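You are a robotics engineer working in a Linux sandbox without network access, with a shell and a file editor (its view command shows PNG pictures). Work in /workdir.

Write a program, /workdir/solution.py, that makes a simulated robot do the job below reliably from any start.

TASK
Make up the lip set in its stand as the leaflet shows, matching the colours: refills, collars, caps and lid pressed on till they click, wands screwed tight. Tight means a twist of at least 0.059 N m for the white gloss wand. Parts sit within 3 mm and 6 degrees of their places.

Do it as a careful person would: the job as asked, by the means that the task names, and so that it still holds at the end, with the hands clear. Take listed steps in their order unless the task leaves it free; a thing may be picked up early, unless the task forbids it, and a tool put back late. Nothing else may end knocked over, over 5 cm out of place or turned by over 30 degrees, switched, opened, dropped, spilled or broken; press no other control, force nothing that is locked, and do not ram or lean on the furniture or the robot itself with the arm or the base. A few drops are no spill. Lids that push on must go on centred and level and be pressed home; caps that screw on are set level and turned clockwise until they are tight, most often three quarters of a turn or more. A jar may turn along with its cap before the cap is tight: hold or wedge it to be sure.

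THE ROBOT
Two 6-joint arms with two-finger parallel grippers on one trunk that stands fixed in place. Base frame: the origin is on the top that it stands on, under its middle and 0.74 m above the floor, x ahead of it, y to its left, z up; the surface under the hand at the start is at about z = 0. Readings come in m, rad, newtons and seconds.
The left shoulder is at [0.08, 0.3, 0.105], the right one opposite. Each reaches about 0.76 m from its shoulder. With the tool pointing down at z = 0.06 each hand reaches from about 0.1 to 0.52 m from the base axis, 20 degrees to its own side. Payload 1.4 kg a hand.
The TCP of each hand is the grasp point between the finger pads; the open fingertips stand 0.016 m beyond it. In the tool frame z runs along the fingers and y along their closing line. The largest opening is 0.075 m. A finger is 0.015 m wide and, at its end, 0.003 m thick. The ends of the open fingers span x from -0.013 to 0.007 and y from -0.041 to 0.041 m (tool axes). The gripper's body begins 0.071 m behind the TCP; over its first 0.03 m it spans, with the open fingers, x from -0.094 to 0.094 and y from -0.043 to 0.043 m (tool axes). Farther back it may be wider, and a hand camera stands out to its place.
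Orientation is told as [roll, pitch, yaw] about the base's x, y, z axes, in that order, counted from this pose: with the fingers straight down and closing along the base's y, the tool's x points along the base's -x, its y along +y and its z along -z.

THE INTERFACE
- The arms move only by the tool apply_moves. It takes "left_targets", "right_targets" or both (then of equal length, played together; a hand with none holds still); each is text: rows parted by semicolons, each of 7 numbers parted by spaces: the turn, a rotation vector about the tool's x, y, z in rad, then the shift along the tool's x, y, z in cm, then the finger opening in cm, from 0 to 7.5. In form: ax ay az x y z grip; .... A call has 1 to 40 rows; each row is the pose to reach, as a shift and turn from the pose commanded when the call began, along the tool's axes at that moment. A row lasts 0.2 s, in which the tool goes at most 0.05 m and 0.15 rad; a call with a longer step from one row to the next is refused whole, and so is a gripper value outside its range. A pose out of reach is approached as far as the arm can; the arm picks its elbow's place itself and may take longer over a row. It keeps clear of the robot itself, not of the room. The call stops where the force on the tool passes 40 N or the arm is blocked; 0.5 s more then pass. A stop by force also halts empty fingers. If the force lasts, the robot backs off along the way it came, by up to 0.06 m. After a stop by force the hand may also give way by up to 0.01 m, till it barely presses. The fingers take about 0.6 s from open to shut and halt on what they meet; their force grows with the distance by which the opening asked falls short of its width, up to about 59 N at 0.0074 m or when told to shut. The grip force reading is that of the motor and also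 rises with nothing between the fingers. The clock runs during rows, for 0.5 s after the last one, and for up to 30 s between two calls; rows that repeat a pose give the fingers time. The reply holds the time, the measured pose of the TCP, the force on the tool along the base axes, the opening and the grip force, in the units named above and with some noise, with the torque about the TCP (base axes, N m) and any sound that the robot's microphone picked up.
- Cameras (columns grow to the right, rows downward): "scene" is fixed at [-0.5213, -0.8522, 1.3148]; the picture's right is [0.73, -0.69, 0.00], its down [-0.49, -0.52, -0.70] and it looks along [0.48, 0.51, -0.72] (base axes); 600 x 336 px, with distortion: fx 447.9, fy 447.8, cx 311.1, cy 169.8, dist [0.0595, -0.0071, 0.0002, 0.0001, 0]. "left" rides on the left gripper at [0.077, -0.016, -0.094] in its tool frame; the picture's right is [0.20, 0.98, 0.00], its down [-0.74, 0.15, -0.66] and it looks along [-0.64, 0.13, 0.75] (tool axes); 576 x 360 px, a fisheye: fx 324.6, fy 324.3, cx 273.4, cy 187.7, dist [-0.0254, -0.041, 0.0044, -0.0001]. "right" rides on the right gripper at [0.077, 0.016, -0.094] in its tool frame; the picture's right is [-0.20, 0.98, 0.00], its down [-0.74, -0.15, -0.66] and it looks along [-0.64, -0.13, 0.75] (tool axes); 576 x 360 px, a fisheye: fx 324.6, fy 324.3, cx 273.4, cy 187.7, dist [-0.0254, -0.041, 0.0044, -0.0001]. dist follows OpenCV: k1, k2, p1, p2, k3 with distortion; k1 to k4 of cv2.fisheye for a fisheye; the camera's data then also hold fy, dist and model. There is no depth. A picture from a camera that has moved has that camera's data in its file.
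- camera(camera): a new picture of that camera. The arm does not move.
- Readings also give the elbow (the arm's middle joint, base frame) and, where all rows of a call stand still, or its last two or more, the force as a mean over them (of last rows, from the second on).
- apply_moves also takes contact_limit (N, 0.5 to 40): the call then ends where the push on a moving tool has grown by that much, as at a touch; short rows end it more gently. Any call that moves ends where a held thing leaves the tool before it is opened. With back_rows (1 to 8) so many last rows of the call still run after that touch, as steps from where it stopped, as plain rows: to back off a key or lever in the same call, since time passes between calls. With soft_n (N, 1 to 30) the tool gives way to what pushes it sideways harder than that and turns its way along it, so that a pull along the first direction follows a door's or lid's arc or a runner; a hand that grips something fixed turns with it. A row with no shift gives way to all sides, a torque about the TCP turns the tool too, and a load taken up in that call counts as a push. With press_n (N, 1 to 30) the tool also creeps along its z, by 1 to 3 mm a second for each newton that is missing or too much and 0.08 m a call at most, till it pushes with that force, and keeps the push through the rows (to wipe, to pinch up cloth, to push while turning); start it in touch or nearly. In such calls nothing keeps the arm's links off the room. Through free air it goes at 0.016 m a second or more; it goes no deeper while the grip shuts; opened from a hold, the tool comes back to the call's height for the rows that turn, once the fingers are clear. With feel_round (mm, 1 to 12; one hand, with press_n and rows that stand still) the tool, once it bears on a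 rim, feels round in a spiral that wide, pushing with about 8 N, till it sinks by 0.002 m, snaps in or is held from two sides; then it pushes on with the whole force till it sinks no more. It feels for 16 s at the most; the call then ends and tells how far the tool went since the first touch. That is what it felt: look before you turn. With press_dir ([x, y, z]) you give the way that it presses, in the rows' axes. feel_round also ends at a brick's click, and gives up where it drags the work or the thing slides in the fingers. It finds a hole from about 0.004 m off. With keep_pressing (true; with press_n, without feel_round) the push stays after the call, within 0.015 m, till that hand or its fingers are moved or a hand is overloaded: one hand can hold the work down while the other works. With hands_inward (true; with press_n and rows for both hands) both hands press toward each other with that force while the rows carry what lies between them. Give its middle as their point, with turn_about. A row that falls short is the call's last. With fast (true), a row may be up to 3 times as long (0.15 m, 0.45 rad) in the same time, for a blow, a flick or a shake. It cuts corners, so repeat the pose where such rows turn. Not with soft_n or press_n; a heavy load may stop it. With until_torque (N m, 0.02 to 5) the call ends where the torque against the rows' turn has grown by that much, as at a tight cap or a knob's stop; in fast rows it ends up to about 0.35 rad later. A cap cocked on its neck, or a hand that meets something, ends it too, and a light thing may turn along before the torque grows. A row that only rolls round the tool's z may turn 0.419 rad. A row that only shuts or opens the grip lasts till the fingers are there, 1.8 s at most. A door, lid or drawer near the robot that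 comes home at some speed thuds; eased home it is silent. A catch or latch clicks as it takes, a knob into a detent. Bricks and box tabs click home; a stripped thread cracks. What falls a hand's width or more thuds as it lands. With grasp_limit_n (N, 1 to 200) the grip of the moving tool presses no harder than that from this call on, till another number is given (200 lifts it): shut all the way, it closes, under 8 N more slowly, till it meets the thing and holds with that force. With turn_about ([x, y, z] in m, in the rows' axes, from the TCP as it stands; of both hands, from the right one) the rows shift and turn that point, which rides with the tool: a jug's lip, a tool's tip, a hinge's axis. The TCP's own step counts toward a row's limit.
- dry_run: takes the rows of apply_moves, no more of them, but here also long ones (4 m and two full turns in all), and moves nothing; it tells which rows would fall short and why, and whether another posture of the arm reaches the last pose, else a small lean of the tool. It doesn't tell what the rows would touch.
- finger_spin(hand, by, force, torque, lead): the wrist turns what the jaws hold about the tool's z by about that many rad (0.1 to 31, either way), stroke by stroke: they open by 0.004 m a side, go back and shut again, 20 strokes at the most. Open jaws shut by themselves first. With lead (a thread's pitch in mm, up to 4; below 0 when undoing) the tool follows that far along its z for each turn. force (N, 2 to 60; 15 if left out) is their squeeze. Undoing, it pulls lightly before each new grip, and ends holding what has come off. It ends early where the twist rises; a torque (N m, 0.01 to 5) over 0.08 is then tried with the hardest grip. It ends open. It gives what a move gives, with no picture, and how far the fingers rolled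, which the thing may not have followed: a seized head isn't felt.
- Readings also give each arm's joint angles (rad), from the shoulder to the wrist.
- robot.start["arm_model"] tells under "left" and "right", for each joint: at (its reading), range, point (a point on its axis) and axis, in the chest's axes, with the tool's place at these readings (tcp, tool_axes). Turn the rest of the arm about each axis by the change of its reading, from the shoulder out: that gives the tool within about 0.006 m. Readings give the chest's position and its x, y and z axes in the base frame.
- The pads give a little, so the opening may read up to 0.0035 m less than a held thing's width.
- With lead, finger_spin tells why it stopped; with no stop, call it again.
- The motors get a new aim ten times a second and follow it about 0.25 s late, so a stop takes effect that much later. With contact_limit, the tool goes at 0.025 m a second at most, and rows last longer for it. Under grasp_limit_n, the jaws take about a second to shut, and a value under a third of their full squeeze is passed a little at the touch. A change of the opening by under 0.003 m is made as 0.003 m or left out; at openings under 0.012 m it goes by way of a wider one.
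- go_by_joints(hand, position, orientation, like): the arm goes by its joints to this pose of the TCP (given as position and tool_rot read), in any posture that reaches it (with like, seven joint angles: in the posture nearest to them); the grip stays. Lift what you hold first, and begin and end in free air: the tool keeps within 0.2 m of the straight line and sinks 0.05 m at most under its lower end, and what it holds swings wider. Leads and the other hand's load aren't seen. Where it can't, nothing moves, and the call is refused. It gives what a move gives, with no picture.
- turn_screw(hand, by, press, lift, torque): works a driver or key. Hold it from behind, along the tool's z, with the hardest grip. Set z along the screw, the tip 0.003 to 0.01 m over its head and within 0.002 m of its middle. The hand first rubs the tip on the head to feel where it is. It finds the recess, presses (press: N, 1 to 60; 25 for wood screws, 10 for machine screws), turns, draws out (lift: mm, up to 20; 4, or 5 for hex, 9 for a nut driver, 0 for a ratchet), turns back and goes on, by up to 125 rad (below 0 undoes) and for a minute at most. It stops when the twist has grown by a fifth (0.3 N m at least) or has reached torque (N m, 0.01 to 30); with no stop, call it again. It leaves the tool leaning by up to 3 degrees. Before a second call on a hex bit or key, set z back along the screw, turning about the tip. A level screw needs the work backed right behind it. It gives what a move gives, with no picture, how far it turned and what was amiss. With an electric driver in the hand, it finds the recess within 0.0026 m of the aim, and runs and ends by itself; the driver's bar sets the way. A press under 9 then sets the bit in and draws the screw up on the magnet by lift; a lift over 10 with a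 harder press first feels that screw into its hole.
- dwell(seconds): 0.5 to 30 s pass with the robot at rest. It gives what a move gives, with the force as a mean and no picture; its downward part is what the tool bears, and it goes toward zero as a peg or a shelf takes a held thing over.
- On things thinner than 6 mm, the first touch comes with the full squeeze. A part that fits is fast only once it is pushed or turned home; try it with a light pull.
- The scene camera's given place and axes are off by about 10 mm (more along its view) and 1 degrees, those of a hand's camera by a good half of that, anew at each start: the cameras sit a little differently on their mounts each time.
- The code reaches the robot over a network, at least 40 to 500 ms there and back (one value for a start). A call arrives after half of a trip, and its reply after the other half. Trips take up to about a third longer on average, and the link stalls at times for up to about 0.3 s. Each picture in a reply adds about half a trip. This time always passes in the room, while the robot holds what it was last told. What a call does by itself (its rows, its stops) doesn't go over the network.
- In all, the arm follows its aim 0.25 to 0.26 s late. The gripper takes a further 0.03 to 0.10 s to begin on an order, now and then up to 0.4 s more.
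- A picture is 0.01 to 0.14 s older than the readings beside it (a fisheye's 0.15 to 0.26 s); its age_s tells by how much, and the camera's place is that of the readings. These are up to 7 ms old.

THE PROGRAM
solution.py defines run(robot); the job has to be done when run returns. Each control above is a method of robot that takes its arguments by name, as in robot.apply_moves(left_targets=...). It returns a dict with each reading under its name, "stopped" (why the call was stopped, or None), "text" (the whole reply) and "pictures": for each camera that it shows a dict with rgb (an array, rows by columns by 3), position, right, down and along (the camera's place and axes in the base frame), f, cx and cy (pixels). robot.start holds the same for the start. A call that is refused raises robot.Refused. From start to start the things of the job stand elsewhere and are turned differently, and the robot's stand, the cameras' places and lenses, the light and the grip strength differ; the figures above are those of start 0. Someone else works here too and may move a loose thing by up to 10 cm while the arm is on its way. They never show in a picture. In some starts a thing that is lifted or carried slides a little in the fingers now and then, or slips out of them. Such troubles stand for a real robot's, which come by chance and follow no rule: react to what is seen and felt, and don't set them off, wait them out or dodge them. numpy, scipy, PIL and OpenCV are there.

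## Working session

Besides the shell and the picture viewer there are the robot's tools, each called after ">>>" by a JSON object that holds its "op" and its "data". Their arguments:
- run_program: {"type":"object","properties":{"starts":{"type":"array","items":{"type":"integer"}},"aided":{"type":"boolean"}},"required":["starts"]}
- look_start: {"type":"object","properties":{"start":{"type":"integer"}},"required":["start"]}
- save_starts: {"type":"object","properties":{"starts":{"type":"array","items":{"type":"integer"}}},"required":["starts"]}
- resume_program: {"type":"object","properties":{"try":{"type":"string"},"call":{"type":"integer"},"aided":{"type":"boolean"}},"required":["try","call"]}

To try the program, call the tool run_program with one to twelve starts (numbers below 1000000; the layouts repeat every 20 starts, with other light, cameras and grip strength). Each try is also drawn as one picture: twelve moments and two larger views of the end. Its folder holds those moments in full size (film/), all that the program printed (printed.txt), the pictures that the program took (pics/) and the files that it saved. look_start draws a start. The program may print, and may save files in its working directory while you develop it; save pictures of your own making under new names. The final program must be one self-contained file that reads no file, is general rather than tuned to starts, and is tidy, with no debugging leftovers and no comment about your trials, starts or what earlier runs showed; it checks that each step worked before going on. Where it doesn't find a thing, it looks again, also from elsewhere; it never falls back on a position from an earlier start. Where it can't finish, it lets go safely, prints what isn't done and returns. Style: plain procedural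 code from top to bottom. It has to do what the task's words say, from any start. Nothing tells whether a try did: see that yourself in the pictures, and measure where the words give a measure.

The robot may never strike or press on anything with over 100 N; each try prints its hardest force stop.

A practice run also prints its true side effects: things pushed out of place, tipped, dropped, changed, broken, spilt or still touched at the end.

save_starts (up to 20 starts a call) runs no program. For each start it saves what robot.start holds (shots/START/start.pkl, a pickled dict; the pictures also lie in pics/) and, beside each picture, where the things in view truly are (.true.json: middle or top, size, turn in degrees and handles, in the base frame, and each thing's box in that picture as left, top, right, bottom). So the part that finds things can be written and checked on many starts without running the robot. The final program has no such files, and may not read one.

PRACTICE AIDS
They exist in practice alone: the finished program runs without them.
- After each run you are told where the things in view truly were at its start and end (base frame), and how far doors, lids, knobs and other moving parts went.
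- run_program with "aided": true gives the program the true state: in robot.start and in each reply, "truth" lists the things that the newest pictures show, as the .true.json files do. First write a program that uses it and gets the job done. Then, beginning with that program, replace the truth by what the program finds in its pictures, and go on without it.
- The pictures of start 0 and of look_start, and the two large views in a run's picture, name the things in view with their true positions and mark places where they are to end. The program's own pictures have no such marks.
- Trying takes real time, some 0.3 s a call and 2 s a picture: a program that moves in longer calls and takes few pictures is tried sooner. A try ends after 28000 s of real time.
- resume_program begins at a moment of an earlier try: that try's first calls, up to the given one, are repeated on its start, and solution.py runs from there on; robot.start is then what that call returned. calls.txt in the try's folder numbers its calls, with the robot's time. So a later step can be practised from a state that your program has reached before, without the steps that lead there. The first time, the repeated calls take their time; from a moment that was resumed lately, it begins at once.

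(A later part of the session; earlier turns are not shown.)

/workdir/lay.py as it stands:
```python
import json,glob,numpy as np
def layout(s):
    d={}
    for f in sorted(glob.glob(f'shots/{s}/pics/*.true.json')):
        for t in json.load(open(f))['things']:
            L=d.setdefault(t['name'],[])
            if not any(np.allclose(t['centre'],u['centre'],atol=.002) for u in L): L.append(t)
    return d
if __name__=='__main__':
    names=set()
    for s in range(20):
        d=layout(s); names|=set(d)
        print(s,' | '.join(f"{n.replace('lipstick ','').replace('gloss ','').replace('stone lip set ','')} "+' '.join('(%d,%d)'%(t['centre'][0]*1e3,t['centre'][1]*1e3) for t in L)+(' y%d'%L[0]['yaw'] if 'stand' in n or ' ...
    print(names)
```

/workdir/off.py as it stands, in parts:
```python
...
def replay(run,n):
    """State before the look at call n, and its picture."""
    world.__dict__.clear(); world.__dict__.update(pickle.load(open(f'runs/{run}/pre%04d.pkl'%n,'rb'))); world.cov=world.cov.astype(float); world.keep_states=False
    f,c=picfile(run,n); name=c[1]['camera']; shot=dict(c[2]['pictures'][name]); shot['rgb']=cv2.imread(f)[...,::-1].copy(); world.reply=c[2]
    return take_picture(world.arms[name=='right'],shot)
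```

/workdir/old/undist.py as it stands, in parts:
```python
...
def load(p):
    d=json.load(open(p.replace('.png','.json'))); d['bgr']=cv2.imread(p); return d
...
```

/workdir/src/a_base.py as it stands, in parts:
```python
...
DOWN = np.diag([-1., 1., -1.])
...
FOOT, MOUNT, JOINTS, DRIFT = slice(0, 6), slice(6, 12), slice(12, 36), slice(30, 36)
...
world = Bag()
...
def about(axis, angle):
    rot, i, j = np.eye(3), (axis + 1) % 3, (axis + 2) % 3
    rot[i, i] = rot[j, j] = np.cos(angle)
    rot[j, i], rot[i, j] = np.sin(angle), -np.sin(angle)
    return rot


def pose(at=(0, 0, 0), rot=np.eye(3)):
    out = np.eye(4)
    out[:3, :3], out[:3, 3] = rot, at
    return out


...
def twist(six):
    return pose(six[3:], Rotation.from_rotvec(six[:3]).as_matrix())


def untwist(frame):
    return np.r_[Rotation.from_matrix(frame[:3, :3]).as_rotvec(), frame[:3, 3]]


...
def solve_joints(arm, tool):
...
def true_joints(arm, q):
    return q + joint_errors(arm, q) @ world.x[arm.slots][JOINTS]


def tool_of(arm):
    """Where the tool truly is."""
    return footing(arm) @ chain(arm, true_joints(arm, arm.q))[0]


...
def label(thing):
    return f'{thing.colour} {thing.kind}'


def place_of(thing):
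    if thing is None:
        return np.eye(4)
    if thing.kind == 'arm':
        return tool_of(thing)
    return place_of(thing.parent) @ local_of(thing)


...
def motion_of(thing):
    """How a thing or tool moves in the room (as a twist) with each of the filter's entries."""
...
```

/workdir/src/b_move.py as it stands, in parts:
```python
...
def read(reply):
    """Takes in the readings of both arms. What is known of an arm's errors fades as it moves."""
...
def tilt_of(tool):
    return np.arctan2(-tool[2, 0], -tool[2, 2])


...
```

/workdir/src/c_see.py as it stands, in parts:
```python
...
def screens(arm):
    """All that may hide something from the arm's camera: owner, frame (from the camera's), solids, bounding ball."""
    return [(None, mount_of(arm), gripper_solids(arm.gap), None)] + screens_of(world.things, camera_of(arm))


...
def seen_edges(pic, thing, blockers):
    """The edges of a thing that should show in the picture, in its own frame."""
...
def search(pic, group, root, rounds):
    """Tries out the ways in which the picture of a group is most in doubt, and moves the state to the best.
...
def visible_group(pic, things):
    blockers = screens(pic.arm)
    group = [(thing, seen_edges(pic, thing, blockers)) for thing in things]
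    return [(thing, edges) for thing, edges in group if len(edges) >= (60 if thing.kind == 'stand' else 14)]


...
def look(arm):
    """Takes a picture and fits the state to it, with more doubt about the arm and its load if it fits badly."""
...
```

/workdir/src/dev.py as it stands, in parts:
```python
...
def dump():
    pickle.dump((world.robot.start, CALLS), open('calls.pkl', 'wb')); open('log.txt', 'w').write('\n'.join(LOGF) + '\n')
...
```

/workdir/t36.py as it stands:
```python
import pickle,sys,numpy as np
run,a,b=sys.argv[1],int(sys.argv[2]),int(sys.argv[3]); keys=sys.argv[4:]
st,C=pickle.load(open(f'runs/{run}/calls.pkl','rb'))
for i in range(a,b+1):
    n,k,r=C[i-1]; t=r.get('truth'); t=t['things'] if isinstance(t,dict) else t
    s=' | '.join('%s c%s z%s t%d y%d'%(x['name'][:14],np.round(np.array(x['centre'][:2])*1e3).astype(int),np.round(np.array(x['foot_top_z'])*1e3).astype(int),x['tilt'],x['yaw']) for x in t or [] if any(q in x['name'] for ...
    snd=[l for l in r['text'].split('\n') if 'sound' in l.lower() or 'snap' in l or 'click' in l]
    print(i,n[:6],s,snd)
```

```bash
cd /workdir; cat > t42.py <<'E'
from off import *
for a in sys.argv[1:]:
    run,n=a.split(':'); n=int(n); pic=replay(run,n); arm=pic.arm
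    def rep(tag):
        x=world.x[arm.slots]
        print(tag,'tool tilt',round(tilt_of(tool_of(arm))*1e3),'reading tilt',round(tilt_of(arm.reading)*1e3),'pos',tool_of(arm)[:3,3]*1e3,'foot',x[FOOT]*1e3,'mount',x[MOUNT]*1e3,'jerr',(true_joints(arm,arm.q)-arm.q)*1e3,'drift',x[DRIFT]*1e3)
        if arm.held: print('    held',world.x[arm.held.slots]*1e3,'world rot',untwist(place_of(arm.held))[:3]*1e3, 'z axis',place_of(arm.held)[:3,2]*1e3)
    rep(a+' before')
    S=motion_of(arm); print('    tool sd',np.sqrt(np.diag(S@world.cov@S.T))[:3]*1e3)
    look(arm,pic); rep(a+' after ')
    print('    ',[(label(t),round(t.support,2),len(e),(place_of(t)[:2,2]*1e3).round().tolist()) for t,e in visible_group(pic,world.things)], 'stand edges',len(seen_edges(pic,world.stand,screens(arm))))
E
python t42.py 032_start55:1136 032_start55:1138 032_start55:1147 032_start55:1152 032_start35:1474 032_start35:1476 032_start35:1481
```

```text
032_start55:1136 before tool tilt 501 reading tilt 607 pos [382.96 -84.41 158.  ] foot [  5.76 -14.64   0.43  -1.13  -2.92  -3.14] mount [-13.92   0.84  -9.33  -3.56   4.52  17.11] jerr [ 28.93  23.34  -2.95  91.14 -14.17 -14.38] drift [ 0.67  1.75 -1.75  3.42 -0.45  0.39]
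    held [0. 0. 0. 0. 0. 0.] world rot [  -7.33  -12.42 -869.79] z axis [ -7.92  11.51 999.9 ]
    tool sd [10.1   9.41 10.48]
032_start55:1136 after  tool tilt 500 reading tilt 607 pos [382.49 -85.   157.31] foot [  5.82 -14.84   0.43  -1.12  -2.86  -3.18] mount [-13.96   0.94  -9.37  -3.58   4.52  17.09] jerr [ 26.36  23.52  -0.51  88.8  -12.21 -18.59] drift [-1.77  1.71  0.83  1.03  1.64 -3.44]
    held [-0.65 -1.56  0.03  0.13  0.07 -0.15] world rot [  -4.87  -15.09 -875.13] z axis [-11.23  10.46 999.88]
     [('gold cap', np.float32(0.96), 24, [1.0, 4.0]), ('gold cap', np.float32(0.88), 42, [-3.0, 4.0]), ('gold lid', np.float32(0.94), 53, [-11.0, 10.0]), ('green pot', np.float32(0.64), 129, [-5.0, 1.0]), ('brown tube', np.float32(0.8), 21, [9.0, -5.0]), ('white wand', np.float32(0.89), 27, [-8.0, -2.0]), ('white wand', np.float32(0.84), 51, [-0.0, -6.0]), ('orange tube', np.float32(0.88), 20, [-7.0, -4.0]), ('white wand', np.float32(0.67), 51, [-7.0, 9.0])] stand edges 38
032_start55:1138 before tool tilt 499 reading tilt 606 pos [ 408.93 -113.59   88.09] foot [  5.82 -14.84   0.43  -1.12  -2.86  -3.18] mount [-13.96   0.94  -9.37  -3.58   4.52  17.09] jerr [ 26.54  24.36  -1.3   89.5  -13.28 -19.67] drift [-1.57  1.52  0.74  0.92  1.46 -3.07]
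    held [-0.65 -1.56  0.03  0.13  0.07 -0.15] world rot [  -5.91  -12.68 -873.34] z axis [ -8.7   10.38 999.91]
    tool sd [5.27 4.97 7.05]
032_start55:1138 after  tool tilt 509 reading tilt 606 pos [ 410.33 -113.76   92.72] foot [  5.89 -15.02   0.44  -1.08  -2.93  -3.26] mount [-13.92   0.9   -9.37  -3.57   4.52  17.1 ] jerr [ 28.56  18.55  -6.38  89.86 -14.34 -22.39] drift [ 0.26 -3.63 -4.25  1.09  0.58 -5.64]
    held [ 0.9  -1.42  0.03  0.14  0.09 -0.18] world rot [  -8.38  -23.48 -874.32] z axis [-17.16  16.98 999.71]
     [('gold cap', np.float32(0.65), 54, [-4.0, 4.0]), ('gold lid', np.float32(0.84), 53, [-17.0, 17.0]), ('green pot', np.float32(0.47), 123, [-5.0, 2.0]), ('brown tube', np.float32(0.75), 19, [9.0, -5.0]), ('white wand', np.float32(0.36), 24, [-0.0, -6.0]), ('white wand', np.float32(0.63), 51, [-7.0, 9.0])] stand edges 23
032_start55:1147 before tool tilt 562 reading tilt 660 pos [ 404.55 -110.37   70.53] foot [  5.89 -15.02   0.44  -1.08  -2.93  -3.26] mount [-13.92   0.9   -9.37  -3.57   4.52  17.1 ] jerr [ 28.16  19.2   -4.02  88.62 -13.61 -21.2 ] drift [ 0.21 -2.87 -3.36  0.86  0.46 -4.45]
    held [ 0.9  -1.42  0.03  0.14  0.09 -0.18] world rot [ -32.21  -71.87 -869.39] z axis [-49.95  57.57 997.09]
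    tool sd [7.24 6.71 8.22]
032_start55:1147 after  tool tilt 551 reading tilt 660 pos [ 403.49 -108.39   66.58] foot [  5.89 -15.03   0.44  -1.08  -2.93  -3.24] mount [-13.92   0.97  -9.39  -3.58   4.52  17.1 ] jerr [ 28.67  21.24   4.36  89.39 -13.84 -25.32] drift [ 0.71 -0.81  4.89  1.69  0.26 -8.52]
    held [  -2.63 -108.98    0.16    0.79    0.06    0.07] world rot [ -75.93 -161.3  -870.71] z axis [-109.95  132.04  985.13]
     [('gold cap', np.float32(0.66), 71, [-4.0, 4.0]), ('gold lid', np.float32(0.73), 55, [-110.0, 132.0]), ('green pot', np.float32(0.6), 23, [-6.0, 1.0]), ('brown tube', np.float32(0.46), 24, [9.0, -5.0]), ('white wand', np.float32(0.96), 27, [-0.0, -6.0])] stand edges 25
032_start55:1152 before tool tilt 430 reading tilt 536 pos [ 413.57 -120.32   77.9 ] foot [  5.89 -15.03   0.44  -1.08  -2.93  -3.24] mount [-13.92   0.97  -9.39  -3.58   4.52  17.1 ] jerr [ 28.4   23.62  -0.85  88.96 -14.73 -22.13] drift [ 0.45 -0.51  3.05  1.06  0.16 -5.32]
    held [  -2.63 -108.98    0.16    0.79    0.06    0.07] world rot [ -30.37  -45.1  -871.67] z axis [-27.17  45.1  998.61]
    tool sd [11.89 10.86 10.16]
032_start55:1152 after  tool tilt 377 reading tilt 536 pos [ 407.55 -112.94   66.51] foot [  5.99 -14.86   0.44  -1.2   -2.87  -3.24] mount [-13.92   0.88  -9.37  -3.57   4.52  17.1 ] jerr [ 31.49  33.04  16.03 115.83 -23.15 -19.01] drift [ 3.4   7.89 20.78 27.21 -8.01 -2.16]
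    held [ -1.79 -35.51   0.32   0.04   0.04   0.06] world rot [  16.51   77.37 -867.95] z axis [ 61.22 -46.   997.06]
     [('gold cap', np.float32(0.81), 71, [-4.0, 3.0]), ('gold lid', np.float32(0.86), 53, [61.0, -46.0]), ('green pot', np.float32(0.76), 33, [-40.0, 33.0]), ('brown tube', np.float32(0.67), 25, [9.0, -5.0]), ('white wand', np.float32(0.71), 19, [-0.0, -6.0]), ('white wand', np.float32(0.58), 30, [-7.0, 9.0])] stand edges 28
032_start35:1474 before tool tilt 506 reading tilt 616 pos [379.77 -87.81 160.83] foot [  6.8  -15.61   0.21  -0.88  -0.97  -3.08] mount [-6.88 -1.52 -2.8  -4.83 -7.21  0.24] jerr [ 14.    23.94  -4.03  94.54 -15.12  -8.76] drift [-0.06  1.96 -1.97  4.85 -1.53  0.45]
    held [0. 0. 0. 0. 0. 0.] world rot [  -0.52  -13.34 -885.24] z axis [-11.45   5.98 999.92]
    tool sd [10.17  9.36 10.46]
032_start35:1474 after  tool tilt 510 reading tilt 616 pos [380.76 -88.78 160.52] foot [  6.79 -16.01   0.21  -0.88  -0.94  -3.12] mount [-6.91 -1.39 -2.9  -4.85 -7.21  0.22] jerr [ 11.76  25.66  -4.01  88.85  -9.21 -15.01] drift [-2.3   3.19 -1.65 -0.75  4.39 -5.24]
    held [-1.38  0.65 -0.17 -0.07  0.19 -0.11] world rot [   4.63  -19.76 -890.33] z axis [-19.18   4.18 999.81]
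     [('gold cap', np.float32(0.92), 64, [-9.0, 7.0]), ('gold cap', np.float32(0.75), 50, [-11.0, 14.0]), ('gold cap', np.float32(0.82), 17, [-7.0, 7.0]), ('gold lid', np.float32(0.83), 56, [-19.0, 4.0]), ('green pot', np.float32(0.63), 136, [-4.0, -10.0]), ('orange tube', np.float32(0.86), 29, [23.0, 11.0]), ('brown tube', np.float32(0.5), 18, [9.0, 1.0]), ('teal tube', np.float32(0.81), 16, [-1.0, 8.0]), ('white wand', np.float32(0.76), 51, [2.0, -0.0]), ('white wand', np.float32(0.88), 58, [-1.0, 1.0]), ('white wand', np.float32(0.74), 51, [-5.0, 7.0])] stand edges 49
032_start35:1476 before tool tilt 493 reading tilt 599 pos [ 402.18 -116.24   84.9 ] foot [  6.79 -16.01   0.21  -0.88  -0.94  -3.12] mount [-6.91 -1.39 -2.9  -4.85 -7.21  0.22] jerr [ 12.02  26.5   -4.77  89.59 -11.2  -15.13] drift [-2.04  2.83 -1.47 -0.67  3.9  -4.65]
    held [-1.38  0.65 -0.17 -0.07  0.19 -0.11] world rot [  -0.07    2.56 -882.16] z axis [   2.26   -1.   1000.  ]
    tool sd [5.41 5.09 7.13]
032_start35:1476 after  tool tilt 492 reading tilt 599 pos [ 402.21 -115.71   85.22] foot [  6.81 -16.13   0.21  -0.86  -0.95  -3.13] mount [-6.89 -1.4  -2.9  -4.85 -7.21  0.22] jerr [ 12.25  25.66  -4.77  91.4  -10.6  -18.16] drift [-1.85  2.11 -1.62  1.06  4.52 -7.58]
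    held [-0.23  3.88 -0.15  0.17  0.19 -0.21] world rot [   4.76    5.   -884.28] z axis [  2.41  -6.23 999.98]
     [('gold cap', np.float32(0.49), 71, [-10.0, 8.0]), ('gold cap', np.float32(0.76), 31, [-11.0, 14.0]), ('gold lid', np.float32(0.84), 56, [2.0, -6.0]), ('green pot', np.float32(0.51), 108, [-2.0, -8.0]), ('brown tube', np.float32(1.0), 19, [9.0, 1.0]), ('white wand', np.float32(0.61), 51, [2.0, -0.0]), ('white wand', np.float32(0.5), 44, [-5.0, 6.0])] stand edges 31
032_start35:1481 before tool tilt 578 reading tilt 686 pos [ 402.24 -114.95   74.76] foot [  6.81 -16.13   0.21  -0.86  -0.95  -3.13] mount [-6.89 -1.4  -2.9  -4.85 -7.21  0.22] jerr [ 12.59  25.21  -2.6   90.21  -9.91 -16.76] drift [-1.51  1.72 -1.32  0.87  3.68 -6.17]
    held [-0.23  3.88 -0.15  0.17  0.19 -0.21] world rot [ -33.2   -75.92 -882.  ] z axis [-52.66  60.37 996.79]
    tool sd [6.7  6.18 7.7 ]
032_start35:1481 after  tool tilt 575 reading tilt 686 pos [ 401.8  -115.08   73.88] foot [  6.81 -16.12   0.21  -0.86  -0.95  -3.14] mount [-6.88 -1.25 -2.98 -4.87 -7.21  0.22] jerr [ 11.92  28.23  -5.53  93.64 -10.78 -18.44] drift [-2.19  4.77 -4.27  4.29  2.84 -7.7 ]
    held [ -14.27 -189.14   -0.26    1.51    0.02    0.26] world rot [-130.1  -246.67 -880.41] z axis [-159.75  213.46  963.8 ]
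     [('gold cap', np.float32(0.63), 71, [-10.0, 8.0]), ('gold cap', np.float32(0.63), 30, [-11.0, 14.0]), ('gold lid', np.float32(0.85), 56, [-160.0, 213.0]), ('green pot', np.float32(0.82), 58, [-1.0, -5.0]), ('brown tube', np.float32(0.95), 19, [9.0, 1.0]), ('white wand', np.float32(0.88), 36, [2.0, -0.0]), ('white wand', np.float32(0.71), 26, [-5.0, 7.0])] stand edges 40
```

```bash
cd /workdir; cat > t43.py <<'E'
# presses: aim-q at last unstopped call & at blocked stops
import pickle,sys,glob,numpy as np,re
exec(open('src/a_base.py').read())
np.set_printoptions(precision=3,suppress=True,linewidth=220)
out=[]
for d in sorted(sum([glob.glob('runs/%s_*'%k) for k in sys.argv[1:]],[])):
    try: st,C=pickle.load(open(d+'/calls.pkl','rb')); L=open(d+'/log.txt').read().split('\n')
    except: continue
    info={}; kind=None
    for l in L:
        if 'ENTERED' in l: kind=l.split()[-2]
        m=re.search(r'^\[(\d+).* sink F ([\d.]+) short (\S+)',l)
        if m: info[int(m.group(1))]=(kind,float(m.group(2)),float(m.group(3)),'SNAP' in l)
    cmd={}
    for name,side in (('left',1),('right',-1)):
        arm=Bag(shoulder=np.array([.06,.3*side,.105]))
        def rd(r):
            roll,pitch,yaw=r[f'{name}_tool_rot']
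            return pose(r[f'{name}_position'],about(2,yaw)@about(1,pitch)@about(0,roll)@DOWN)
        cmd=rd(st); prev=st
        for i,(n,k,r) in enumerate(C,1):
            if n=='go_by_joints' and k['hand']==name:
                cmd=pose(k['position'],Rotation.from_euler('xyz',k['orientation']).as_matrix()@DOWN)
            if n=='apply_moves' and f'{name}_targets' in k:
                x=np.array([float(v) for v in k[f'{name}_targets'].split(';')[-1].split()])
                cmd=T=cmd@twist(np.r_[x[:3],x[3:6]/100])
                if r['stopped'] or 'out of reach' in r['text']: cmd=rd(r)
                if i in info and info[i][0] in('collar','cap','refill','lid') and (r['stopped'] or info[i][3]):
                    q=solve_joints(arm,rd(prev)); Q=solve_joints(arm,T)
                    out.append((info[i][0],d[5:],i,info[i][1],info[i][3],bool(r['stopped']),(Q-q),norm(T[:3,3]-rd(prev)[:3,3]),prev[f'{name}_ft_force'][2],tilt_of(rd(prev)) if 0 else np.arctan2(-rd(prev)[2,0],-rd(prev)[2,2]),np.hypot(*(rd(prev)[:2,3]-arm.shoulder[:2]))))
            if 'left_position' in r: prev=r
pickle.dump(out,open('press.pkl','wb'))
for kind in ('collar','refill','cap','lid'):
    o=[x for x in out if x[0]==kind]
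    print(kind,len(o),'snap F',np.percentile([x[3] for x in o if x[4]],[0,10,50,90,100]),'prev read',np.percentile([x[8] for x in o if x[4]],[0,10,50,90,100]))
print('stopped:')
for x in out:
    if x[5]: print(x[:5],x[6],'dist %.3f read %.1f tilt %.2f out %.3f'%x[7:])
print('largest unstopped')
for key in (lambda x:-abs(x[6][1]),lambda x:-abs(x[6][3]),lambda x:-x[7]):
    for x in sorted([x for x in out if not x[5]],key=key)[:5]: print(x[:5],x[6],'dist %.3f read %.1f tilt %.2f out %.3f'%x[7:])
    print()
E
python t43.py 028 029 030 031 032
```

```text
collar 48 snap F [12.  15.  18.  20.7 27. ] prev read [17.2  17.84 19.95 23.13 27.2 ]
refill 39 snap F [ 3.   8.4  9.  12.  15. ] prev read [ 8.7  10.64 13.3  15.74 16.  ]
cap 39 snap F [0.  5.4 6.  9.  9. ] prev read [ 2.8  6.5  9.8 11.6 12.1]
lid 12 snap F [1.5 6.  6.  9.  9. ] prev read [-1.8   4.71  9.8  11.89 12.2 ]
stopped:
('collar', '032_start35', 253, 27.0, False) [-0.002  0.221  0.05   0.214 -0.006 -0.003] dist 0.148 read 25.1 tilt 0.49 out 0.525
('collar', '032_start35', 310, 27.0, False) [ 0.003  0.225  0.051  0.237 -0.005 -0.007] dist 0.154 read 25.9 tilt 0.52 out 0.526
('collar', '032_start35', 367, 24.0, False) [-0.     0.179  0.13   0.152 -0.    -0.004] dist 0.156 read 23.2 tilt 0.54 out 0.527
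('collar', '032_start35', 424, 27.0, False) [-0.002  0.2    0.127  0.132 -0.008 -0.005] dist 0.156 read 27.2 tilt 0.46 out 0.526
('collar', '032_start35', 485, 27.0, False) [-0.004  0.218  0.057  0.214 -0.003 -0.005] dist 0.151 read 25.2 tilt 0.52 out 0.527
('collar', '032_start35', 545, 27.0, False) [ 0.006  0.219  0.059  0.204 -0.013 -0.006] dist 0.150 read 25.2 tilt 0.51 out 0.527
('collar', '032_start35', 598, 27.0, True) [-0.002  0.187  0.133  0.146 -0.007 -0.003] dist 0.156 read 27.2 tilt 0.49 out 0.526
largest unstopped
('lid', '032_start55', 1153, 1.5, True) [-0.015 -0.199  0.384 -0.27   0.029 -0.002] dist 0.006 read -1.8 tilt 0.54 out 0.569
('collar', '032_start15', 240, 24.0, True) [ 0.003  0.175  0.131  0.171  0.009 -0.016] dist 0.158 read 26.6 tilt 0.56 out 0.524
('collar', '032_start35', 643, 24.0, True) [-0.009  0.163  0.114  0.088  0.009 -0.003] dist 0.123 read 26.3 tilt 0.42 out 0.489
('collar', '032_start55', 213, 18.0, True) [ 0.003  0.149  0.089  0.131 -0.003 -0.008] dist 0.123 read 19.9 tilt 0.54 out 0.528
('collar', '032_start55', 303, 21.0, True) [ 0.001  0.146  0.081  0.052  0.009 -0.005] dist 0.092 read 19.6 tilt 0.30 out 0.456

('lid', '032_start55', 1153, 1.5, True) [-0.015 -0.199  0.384 -0.27   0.029 -0.002] dist 0.006 read -1.8 tilt 0.54 out 0.569
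('collar', '032_start15', 240, 24.0, True) [ 0.003  0.175  0.131  0.171  0.009 -0.016] dist 0.158 read 26.6 tilt 0.56 out 0.524
('collar', '031_start75', 327, 18.0, True) [-0.006  0.143  0.085  0.135  0.003 -0.004] dist 0.120 read 20.0 tilt 0.56 out 0.527
('collar', '032_start55', 213, 18.0, True) [ 0.003  0.149  0.089  0.131 -0.003 -0.008] dist 0.123 read 19.9 tilt 0.54 out 0.528
('collar', '032_start75', 228, 18.0, True) [-0.001  0.136  0.1    0.113  0.003 -0.002] dist 0.118 read 20.5 tilt 0.52 out 0.528

('collar', '032_start15', 240, 24.0, True) [ 0.003  0.175  0.131  0.171  0.009 -0.016] dist 0.158 read 26.6 tilt 0.56 out 0.524
('collar', '032_start35', 643, 24.0, True) [-0.009  0.163  0.114  0.088  0.009 -0.003] dist 0.123 read 26.3 tilt 0.42 out 0.489
('collar', '032_start55', 213, 18.0, True) [ 0.003  0.149  0.089  0.131 -0.003 -0.008] dist 0.123 read 19.9 tilt 0.54 out 0.528
('collar', '031_start75', 327, 18.0, True) [-0.006  0.143  0.085  0.135  0.003 -0.004] dist 0.120 read 20.0 tilt 0.56 out 0.527
('collar', '032_start75', 228, 18.0, True) [-0.001  0.136  0.1    0.113  0.003 -0.002] dist 0.118 read 20.5 tilt 0.52 out 0.528
```

```bash
cd /workdir; python t42.py 032_start35:238 032_start35:258 032_start35:260 032_start35:292 032_start35:315 032_start35:317 | grep -v "^     \[" | cut -c1-150; python t41.py 032_start35 239 254 right | cut -c1-170;  python t36.py 032_start35 236 256 collar "orange" | cut -c1-250
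```

```text
032_start35:238 before tool tilt 512 reading tilt 480 pos [456.56  26.92  86.91] foot [ -1.81  -9.32   0.3  -20.8   -8.88  -0.23] mount [-6.09 -5.91  
    held [  6.46 -29.31   0.03   0.38   0.16   1.22] world rot [ -6.86  16.93 687.15] z axis [ 13.36  11.92 999.84]
    tool sd [ 9.6  11.14  8.7 ]
032_start35:238 after  tool tilt 513 reading tilt 480 pos [456.71  26.4   87.22] foot [ -1.93  -9.25   0.3  -20.83  -8.87  -0.22] mount [-6.17 -5.85  
    held [  8.16 -36.95   0.07   0.39   0.19   1.16] world rot [ -1.42   8.95 687.28] z axis [  7.79   4.27 999.96]
032_start35:258 before tool tilt 535 reading tilt 485 pos [ 238.6  -264.86  157.18] foot [ -1.93  -9.25   0.3  -20.83  -8.87  -0.22] mount [-6.17 -5.8
    held [  8.16 -36.95   0.07   0.39   0.19   1.16] world rot [ 12.19 -11.85 194.39] z axis [-10.59 -13.26 999.86]
    tool sd [ 7.78 13.27 10.95]
032_start35:258 after  tool tilt 535 reading tilt 485 pos [ 238.75 -264.6   156.61] foot [ -2.08  -9.23   0.3  -20.81  -8.84  -0.26] mount [-6.22 -5.8
    held [ 9.49 44.85 -0.6   0.46  0.26  2.54] world rot [  3.58  69.47 190.2 ] z axis [ 69.34   3.03 997.59]
032_start35:260 before tool tilt 582 reading tilt 536 pos [ 300.45 -254.2    27.45] foot [ -2.08  -9.23   0.3  -20.81  -8.84  -0.26] mount [-6.22 -5.8
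    held [ 9.49 44.85 -0.6   0.46  0.26  2.54] world rot [ -1.32  21.82 193.94] z axis [ 21.55   3.42 999.76]
    tool sd [ 5.94 10.21  8.66]
032_start35:260 after  tool tilt 582 reading tilt 536 pos [ 300.88 -253.91   27.14] foot [ -2.04  -9.29   0.3  -20.81  -8.8   -0.44] mount [-6.23 -5.7
    held [10.35 23.44 -0.41 -0.02  0.24  3.04] world rot [  0.66  -0.02 195.93] z axis [   0.04   -0.66 1000.  ]
032_start35:292 before tool tilt 512 reading tilt 481 pos [458.82  27.52  82.93] foot [ -2.43  -9.67   0.29 -20.5   -8.67  -0.63] mount [-6.08 -5.93  
    held [  5.37 -31.91   0.24   0.63  -0.02   1.12] world rot [ -5.45  18.82 686.71] z axis [ 15.58  11.24 999.82]
    tool sd [ 9.48 11.07  8.54]
032_start35:292 after  tool tilt 513 reading tilt 481 pos [458.53  27.58  83.46] foot [ -2.51  -9.68   0.29 -20.54  -8.68  -0.62] mount [-6.14 -5.89  
    held [  6.34 -21.29   0.14   0.08   0.05   1.94] world rot [ -8.9   27.99 687.39] z axis [ 22.9   17.46 999.59]
032_start35:315 before tool tilt 545 reading tilt 496 pos [ 234.79 -264.32  155.21] foot [ -2.54  -9.68   0.29 -20.55  -8.68  -0.62] mount [-6.16 -5.8
    held [  6.06 -21.05   0.14  -0.01   0.04   1.96] world rot [  5.11  -2.51 194.  ] z axis [ -2.    -5.32 999.98]
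    tool sd [ 7.72 13.01 10.8 ]
032_start35:315 after  tool tilt 546 reading tilt 496 pos [ 235.4  -263.61  155.64] foot [ -2.57  -9.64   0.29 -20.57  -8.63  -0.62] mount [-6.21 -5.8
    held [ 6.37 17.74 -0.13 -0.3   0.08  3.84] world rot [  2.15  35.82 191.58] z axis [ 35.8    1.28 999.36]
032_start35:317 before tool tilt 560 reading tilt 515 pos [ 301.89 -253.16   24.98] foot [ -2.57  -9.64   0.29 -20.57  -8.63  -0.62] mount [-6.21 -5.8
    held [ 6.37 17.74 -0.13 -0.3   0.08  3.84] world rot [ -4.07  20.93 195.19] z axis [ 20.4    6.08 999.77]
    tool sd [5.82 9.93 8.58]
032_start35:317 after  tool tilt 559 reading tilt 515 pos [ 301.32 -253.07   24.7 ] foot [ -2.78  -9.69   0.29 -20.6   -8.67  -0.57] mount [-6.22 -5.8
    held [ 7.06 32.5  -0.23 -0.65  0.1   4.  ] world rot [ -5.38  35.94 198.43] z axis [ 35.17   8.9  999.34]
239 2 aim [ 0.661  0.753 -0.576 -0.665 -0.005  0.021] q [ 0.66   0.765 -0.597 -0.652  0.002  0.021] d [  1 -12  21 -13  -7   0] J [ 0.66   0.764  0.     0.974  0.92   1.5
240 2 aim [ 0.661  0.771 -0.555 -0.684 -0.006  0.019] q [ 0.66   0.758 -0.577 -0.678  0.002  0.02 ] d [ 2 13 22 -7 -8 -1] J [ 0.66   0.759  0.     0.993  0.894  1.569 -0.
241 2 aim [ 0.662  0.809 -0.546 -0.676 -0.006  0.023] q [ 0.662  0.76  -0.579 -0.676 -0.001  0.021] d [ 0 49 32  0 -6  2] J [ 0.663  0.761  0.     0.993  0.894  1.571 -0.
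242 2 aim [ 0.657  0.801 -0.542 -0.681 -0.001  0.02 ] q [ 0.66   0.761 -0.581 -0.674 -0.001  0.021] d [-3 40 40 -6  0 -1] J [ 0.66   0.761  0.     0.991  0.894  1.571 -0.
243 2 aim [ 0.661  0.816 -0.531 -0.66  -0.003  0.021] q [ 0.661  0.762 -0.58  -0.675  0.     0.022] d [ 1 54 49 15 -3 -2] J [ 0.661  0.761  0.     0.995  0.894  1.571 -0.
244 2 aim [ 0.661  0.831 -0.515 -0.643 -0.006  0.018] q [ 0.662  0.757 -0.567 -0.684 -0.003  0.021] d [-2 74 53 41 -3 -3] J [ 0.663  0.757  0.     1.002  0.887  1.573 -0.
245 2 aim [ 0.657  0.865 -0.499 -0.625 -0.001  0.022] q [ 0.659  0.759 -0.569 -0.683 -0.002  0.022] d [ -2 106  69  58   1   0] J [ 0.66   0.759  0.     1.004  0.887  1.5
246 2 aim [ 0.664  0.879 -0.484 -0.609 -0.006  0.022] q [ 0.663  0.756 -0.554 -0.697 -0.002  0.022] d [  1 123  70  88  -4  -1] J [ 0.663  0.756  0.     1.018  0.873  1.5
247 2 aim [ 0.656  0.884 -0.474 -0.618 -0.004  0.019] q [ 0.66   0.754 -0.549 -0.701 -0.003  0.021] d [ -4 129  75  84  -1  -2] J [ 0.66   0.756  0.     1.019  0.873  1.5
248 2 aim [ 0.662  0.902 -0.462 -0.597 -0.006  0.024] q [ 0.661  0.757 -0.552 -0.696 -0.003  0.023] d [  1 145  91  99  -3   1] J [ 0.661  0.757  0.     1.018  0.876  1.5
249 2 aim [ 0.659  0.921 -0.446 -0.581 -0.005  0.019] q [ 0.66   0.766 -0.546 -0.693 -0.004  0.023] d [ -1 155 100 112  -1  -4] J [ 0.66   0.766  0.     1.026  0.876  1.5
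250 2 aim [ 0.662  0.879 -0.418 -0.613 -0.005  0.02 ] q [ 0.66   0.743 -0.52  -0.718 -0.001  0.024] d [  2 136 102 105  -4  -5] J [ 0.661  0.744  0.     1.051  0.853  1.5
251 2 aim [ 0.662  0.94  -0.471 -0.55  -0.014  0.018] q [ 0.661  0.771 -0.553 -0.686 -0.007  0.022] d [  0 169  81 136  -7  -5] J [ 0.661  0.77   0.     1.019  0.885  1.5
252 2 aim [ 0.66   0.887 -0.403 -0.599 -0.003  0.023] q [ 0.661  0.737 -0.504 -0.727 -0.003  0.024] d [ -1 150 102 128   0  -1] J [ 0.661  0.738  0.     1.065  0.845  1.5
253 2 aim [ 0.66   0.958 -0.454 -0.513 -0.009  0.02 ] q [ 0.661  0.756 -0.562 -0.696  0.001  0.021] d [ -1 202 107 183 -10   0] J [ 0.661  0.756  0.     1.009  0.876  1.5
254 9 aim [ 0.66   0.772 -0.594 -0.667 -0.002  0.02 ] q [ 0.66   0.759 -0.571 -0.685 -0.001  0.021] d [  0  13 -22  18  -1  -1] J [ 0.66   0.757  0.     1.002  0.883  1.5
236 apply_ orange gloss t c[481  33] z[ 6 85] t2 y-102 | gold gloss col c[481  34] z[77 91] t12 y120 []
237 apply_ orange gloss t c[479  32] z[ 6 84] t0 y-102 | gold gloss col c[479  32] z[70 80] t1 y120 []
238 camera orange gloss t c[479  32] z[ 6 84] t0 y-102 | gold gloss col c[479  32] z[70 80] t1 y120 []
239 apply_ orange gloss t c[480  33] z[ 6 84] t0 y-102 | gold gloss col c[480  32] z[65 76] t2 y120 []
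240 apply_ orange gloss t c[481  33] z[ 6 84] t2 y-102 | gold gloss col c[482  34] z[65 76] t2 y120 []
241 apply_ orange gloss t c[481  33] z[ 6 84] t1 y-102 | gold gloss col c[482  34] z[65 76] t2 y120 []
242 apply_ orange gloss t c[481  33] z[ 6 84] t1 y-102 | gold gloss col c[482  34] z[65 76] t2 y120 []
243 apply_ orange gloss t c[481  33] z[ 6 84] t1 y-102 | gold gloss col c[482  34] z[65 75] t0 y119 []
244 apply_ orange gloss t c[481  33] z[ 6 84] t1 y-102 | gold gloss col c[482  34] z[65 75] t1 y119 []
245 apply_ orange gloss t c[481  33] z[ 6 84] t1 y-102 | gold gloss col c[482  34] z[65 75] t1 y119 []
246 apply_ orange gloss t c[481  33] z[ 6 84] t2 y-102 | gold gloss col c[482  34] z[65 75] t2 y118 []
247 apply_ orange gloss t c[481  33] z[ 6 84] t2 y-102 | gold gloss col c[482  34] z[65 75] t2 y118 []
248 apply_ orange gloss t c[481  33] z[ 6 84] t2 y-102 | gold gloss col c[482  34] z[65 75] t2 y118 []
249 apply_ orange gloss t c[481  33] z[ 6 84] t2 y-102 | gold gloss col c[482  34] z[65 75] t2 y118 []
250 apply_ orange gloss t c[481  33] z[ 6 84] t2 y-102 | gold gloss col c[482  34] z[65 75] t1 y118 []
251 apply_ orange gloss t c[481  33] z[ 6 84] t2 y-102 | gold gloss col c[482  34] z[65 75] t2 y118 []
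252 apply_ orange gloss t c[481  33] z[ 6 84] t2 y-102 | gold gloss col c[482  34] z[65 75] t1 y118 []
253 apply_ orange gloss t c[481  33] z[ 6 84] t2 y-102 | gold gloss col c[482  34] z[65 76] t2 y118 []
254 apply_ orange gloss t c[480  33] z[ 6 84] t1 y-101 | gold gloss col c[481  33] z[65 76] t2 y118 []
255 apply_ orange gloss t c[480  33] z[ 6 84] t0 y-102 | gold gloss col c[480  32] z[124 134] t1 y117 []
256 go_by_ orange gloss t c[480  33] z[ 6 84] t0 y-102 | gold gloss col c[477  30] z[132 144] t4 y117 []
```

```bash
cd /workdir; for r in 032_start43 032_start15; do grep -n "SETBACK" runs/$r/log.txt; done; grep -B22 -A3 "cannot reach" runs/032_start43/log.txt | cut -c1-210; echo; grep -B28 -A3 "pot is stuck" runs/032_start43/log.txt | cut -c1-210; echo; grep -B32 -A3 "wand is stuck" runs/032_start15/log.txt | cut -c1-210
```

```text
121:[144 262s] SETBACK the right arm cannot reach there
581:[846 1497s] SETBACK the gold cap did not click
697:[993 1740s] SETBACK the green pot is stuck on its way
330:[498 938s] SETBACK the white wand is stuck on its way
[118 219s] ENTERED teal tube 0
[119 221s]    sink F 1.50 short 7.18 off [ 2.36  6.96 -3.47 -0.84 -0.41] F [5.5, 8.5, 1.6] None  
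[120 222s]    sink F 1.50 short 0.41 off [ 2.35  6.05 -1.41 -0.18  0.21] F [5.2, 7.3, 0.6] None  
[121 223s]    sink F 1.50 short 0.07 off [-2.78 -2.79 -2.3  -0.4   0.  ] F [5.4, 6.8, 3.6] None  
[122 224s]    sink F 3 short -0.86 off [-2.71 -0.77 -1.34 -0.22  0.58] F [2.1, 3.3, 10.5] None  
[123 225s]    eased 0.17 [-3.2, -1.2, -0.2]
[124 225s]       look right share 0.77  missing [] held 0.67 cpu 0.14
[124 225s]   pressed -0.38 0.67 ERR [-0.96  0.64 -0.63] tilt 1
[127 230s]       look right share 0.83  missing [] held  cpu 0.14
[127 230s] left tube [   5.57    2.11 1564.07   -0.35    0.14    0.25] 0.69 ERR [-0.62 -0.17 -0.  ] tilt 0
[127 230s] checkpoint 127
[128 233s] ==== gold collar orange tube right tilt 8.00 cost 0.06 spot None
[130 237s]       look right share 0.94  missing [] held  cpu 0.10
[134 244s]       look right share 0.94  missing [] held  cpu 0.08
[134 244s] pick h 17.30 miss [-1.88 -6.99 -0.34 -0.13  0.36 -2.08] sup 0.94
[136 246s]       look right share 0.94  missing [] held  cpu 0.07
[136 246s] pick h 3.00 miss [-0.42 -7.76 -0.23 -0.13  0.37 -0.34] sup 0.90
[139 251s] closed gap 17.00 force 30.70
[140 253s] checkpoint 140
[142 259s]       look right share 0.82  missing [] held 0.75 cpu 0.15
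[144 262s]       look right share 0.87  missing [] held 0.81 cpu 0.14
[144 262s] over [ -0.1  -98.33  -7.76   0.2   -1.72  16.57] in hand [  -0.43 -172.56   -0.19    0.55   -0.07    0.05] sup 0.81 0.78
[144 262s] SETBACK the right arm cannot reach there
[144 262s] checkpoint 144
[147 270s]       look right share 0.92  missing [] held 0.97 cpu 0.10
[149 273s]       look right share 0.93  missing [] held 0.95 cpu 0.09

[959 1680s] pick h 26.50 miss [-2.21 -9.57 -8.29  1.12 -0.02 -2.33] sup 0.68
[962 1684s]       look left share 0.64  missing [] held  cpu 0.11
[962 1684s] pick h 3.00 miss [ 0.33  2.14  0.28  0.76 -0.82 -1.21] sup 0.62
[964 1688s] closed gap 37.20 force 30.40
[965 1689s] checkpoint 965
[967 1695s]       look left share 0.74  missing [] held 0.64 cpu 0.13
[969 1698s]       look left share 0.66  missing [] held 0.56 cpu 0.15
[969 1698s] over [  5.32 -41.65   1.05   0.31   1.38   7.11] in hand [ -0.54 -42.2   -0.02   1.03  -0.1    0.68] sup 0.56 1.00
[973 1703s]       look left share 0.67  missing [] held 0.57 cpu 0.20
[976 1710s]   hover [-46.69 -61.29   0.94   4.21  -2.62   6.56] sup 0.57 1.00 ERR [0.71 0.63 2.27] tilt 3
[977 1716s]    slid [-22.09 -30.94   1.97  -1.97   2.64   0.23] [-1.5, 0.4, 2.7]
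[978 1718s]    righted [-14.37  -9.99  -0.7   -0.82  -0.44   0.78] [0.5, -1.7, 1.6]
[979 1718s]       look left share 0.62  missing [] held 0.52 cpu 0.18
[979 1718s]    seen [-14.99  11.88  -0.41  -0.79   0.03   0.87] 0.52 1.00 ERR [-0.78  0.46  1.62] tilt 1
[981 1720s]       look left share 0.61  missing [] held 0.51 cpu 0.15
[984 1724s]       look left share 0.57  missing [] held 0.47 cpu 0.12
[985 1726s]   hover [-42.06 -52.86  -1.45   2.76  -3.12   3.18] sup 0.47 1.00 ERR [-0.7  0.3  1.9] tilt 2
[986 1732s]    slid [-17.47 -23.6   -2.43  -2.5    1.71  -3.34] [0.5, -0.2, 0.1]
[987 1735s]    righted [-9.76 -4.61 -2.18 -1.69 -0.78 -7.15] [-3.9, 4.3, -2.6]
[988 1735s]       look left share 0.53  missing [] held 0.43 cpu 0.21
[988 1735s]    seen [-10.73  -5.81   1.03  -0.42  -0.16  -7.03] 0.43 1.00 ERR [-0.71  0.2   1.72] tilt 1
[988 1735s] ENTERED green pot 1
[989 1736s]    sink F 1.50 short 1.71 off [-5.78 -7.91 -3.31  0.32 -1.09] F [-8.3, 8.9, -0.2] None  
[990 1737s]    sink F 1.50 short 1.21 off [-4.79 -7.85  0.84  0.68 -0.16] F [1.6, -0.9, 6.1] None  
[991 1739s]    sink F 3 short 0.79 off [-4.7  -5.92 -3.17  0.11 -0.77] F [-1.4, 0.9, 8.2] None  
[992 1740s]    eased 4.72 [-8.0, 8.0, -2.9]
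[993 1740s]       look left share 0.57  missing [] held 0.47 cpu 0.17
[993 1740s]   pressed 5.49 0.47 ERR [-0.95 -0.04  1.24] tilt 1
[993 1740s] SETBACK the green pot is stuck on its way
[993 1740s] checkpoint 993
[996 1748s]       look left share 0.66  missing [] held 0.56 cpu 0.12
[998 1752s]       look left share 0.72  missing [] held 0.62 cpu 0.12

[466 887s] pick h 27.40 miss [ 0.11  3.24  1.06 -0.28 -0.54  1.07] sup 0.92
[468 890s]       look right share 0.90  missing [] held  cpu 0.10
[468 890s] pick h 3.00 miss [-0.05 -7.54  0.23 -1.54 -0.54 -0.67] sup 0.88
[470 894s] closed gap 16.80 force 27.90
[471 897s] checkpoint 471
[473 901s]       look right share 0.95  missing [] held 0.88 cpu 0.21
[475 904s]       look right share 0.92  missing [] held 0.82 cpu 0.19
[475 904s] over [-5.96 11.71 -3.63 -1.47 -1.87 12.68] in hand [-4.12 54.58  0.04 -4.05 -0.32  0.1 ] sup 0.82 1.00
[477 906s]       look right share 0.94  missing [] held 0.84 cpu 0.19
[479 911s]   hover [-0.94  6.44  1.23 -0.3   0.14  4.28] sup 0.84 0.91 ERR [ -9.95 -50.39  58.22] tilt 0
[480 915s]    slid [ -1.14  46.56   2.    -3.89  -0.23 -11.69] [-4.7, -3.1, -2.3]
[481 918s]    righted [  0.29   7.66   1.14  -4.27  -0.45 -19.47] [1.0, 0.1, -0.5]
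[482 918s]       look right share 0.92  missing [] held 0.92 cpu 0.24
[482 918s]    seen [  1.73  -7.16  -1.23  -1.24  -0.03 -18.6 ] 0.92 0.81 ERR [-14.49 -53.45  36.32] tilt 0
[482 918s] ENTERED white wand 0
[483 920s]    sink F 1.50 short 18.51 off [ 0.84 16.85  0.33 -3.28  0.54] F [-7.6, -4.5, -4.9] None  
[484 921s]    sink F 1.50 short 11.72 off [ 0.96 15.63 -1.56 -3.35 -0.83] F [5.7, 4.6, 3.3] None  
[485 922s]    sink F 1.50 short 6.39 off [1.11 0.42 1.69 1.09 0.61] F [9.1, 5.4, 3.9] None  
[486 924s]    sink F 1.50 short 6.05 off [  1.31 -14.83  -1.1    3.38  -0.43] F [7.7, 5.3, 4.8] None  
[487 925s]    sink F 3 short 4.88 off [ -0.42 -11.81   3.76   2.89   1.25] F [1.3, 1.0, 7.2] None  
[488 926s]    sink F 3 short 5.02 off [  1.28 -13.85  -0.08   3.43  -0.63] F [-1.3, -0.6, 5.7] None  
[489 927s]    sink F 3 short 5.96 off [ -9.9  -22.23  -2.93   2.54   2.27] F [7.3, 3.3, 6.1] None  ROCK
[490 928s]    sink F 3 short 5.08 off [12.93 -6.26  1.    2.98 -2.54] F [-7.6, -4.0, 0.7] None  ROCK
[491 930s]    sink F 3 short 5.53 off [-11.43 -11.69  -5.84   3.56   1.41] F [6.7, 4.9, 6.3] None  ROCK
[492 931s]    sink F 3 short 5.83 off [ 11.4  -19.83   0.27   1.96  -3.48] F [6.6, 6.2, 5.8] None  ROCK
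[493 932s]    sink F 3 short 5.24 off [-5.64 -9.07  0.37  4.15  1.6 ] F [-6.3, -6.1, 0.4] None  ROCK
[494 934s]    sink F 3 short 5.81 off [  2.71 -25.51  -0.66   0.31  -1.6 ] F [5.2, 5.4, 5.3] None  ROCK
[495 935s]    sink F 3 short 5.19 off [ 2.83 -2.69  2.34  4.24  1.  ] F [-6.9, -6.5, 1.0] None  ROCK
[496 936s]    sink F 3 short 5.87 off [  2.32 -31.39   1.23   0.25   0.69] F [6.4, 4.3, 5.0] None  ROCK
[497 938s]    eased 11.60 [-6.9, -3.9, -3.6]
[498 938s]       look right share 0.89  missing [] held 0.97 cpu 0.31
[498 938s]   pressed 11.31 0.97 ERR [-11.97 -52.6   16.26] tilt 0
[498 938s] SETBACK the white wand is stuck on its way
[498 938s] checkpoint 498
[499 942s] checkpoint 499
[501 944s]       look right share 0.95  missing [] held 0.87 cpu 0.17
```

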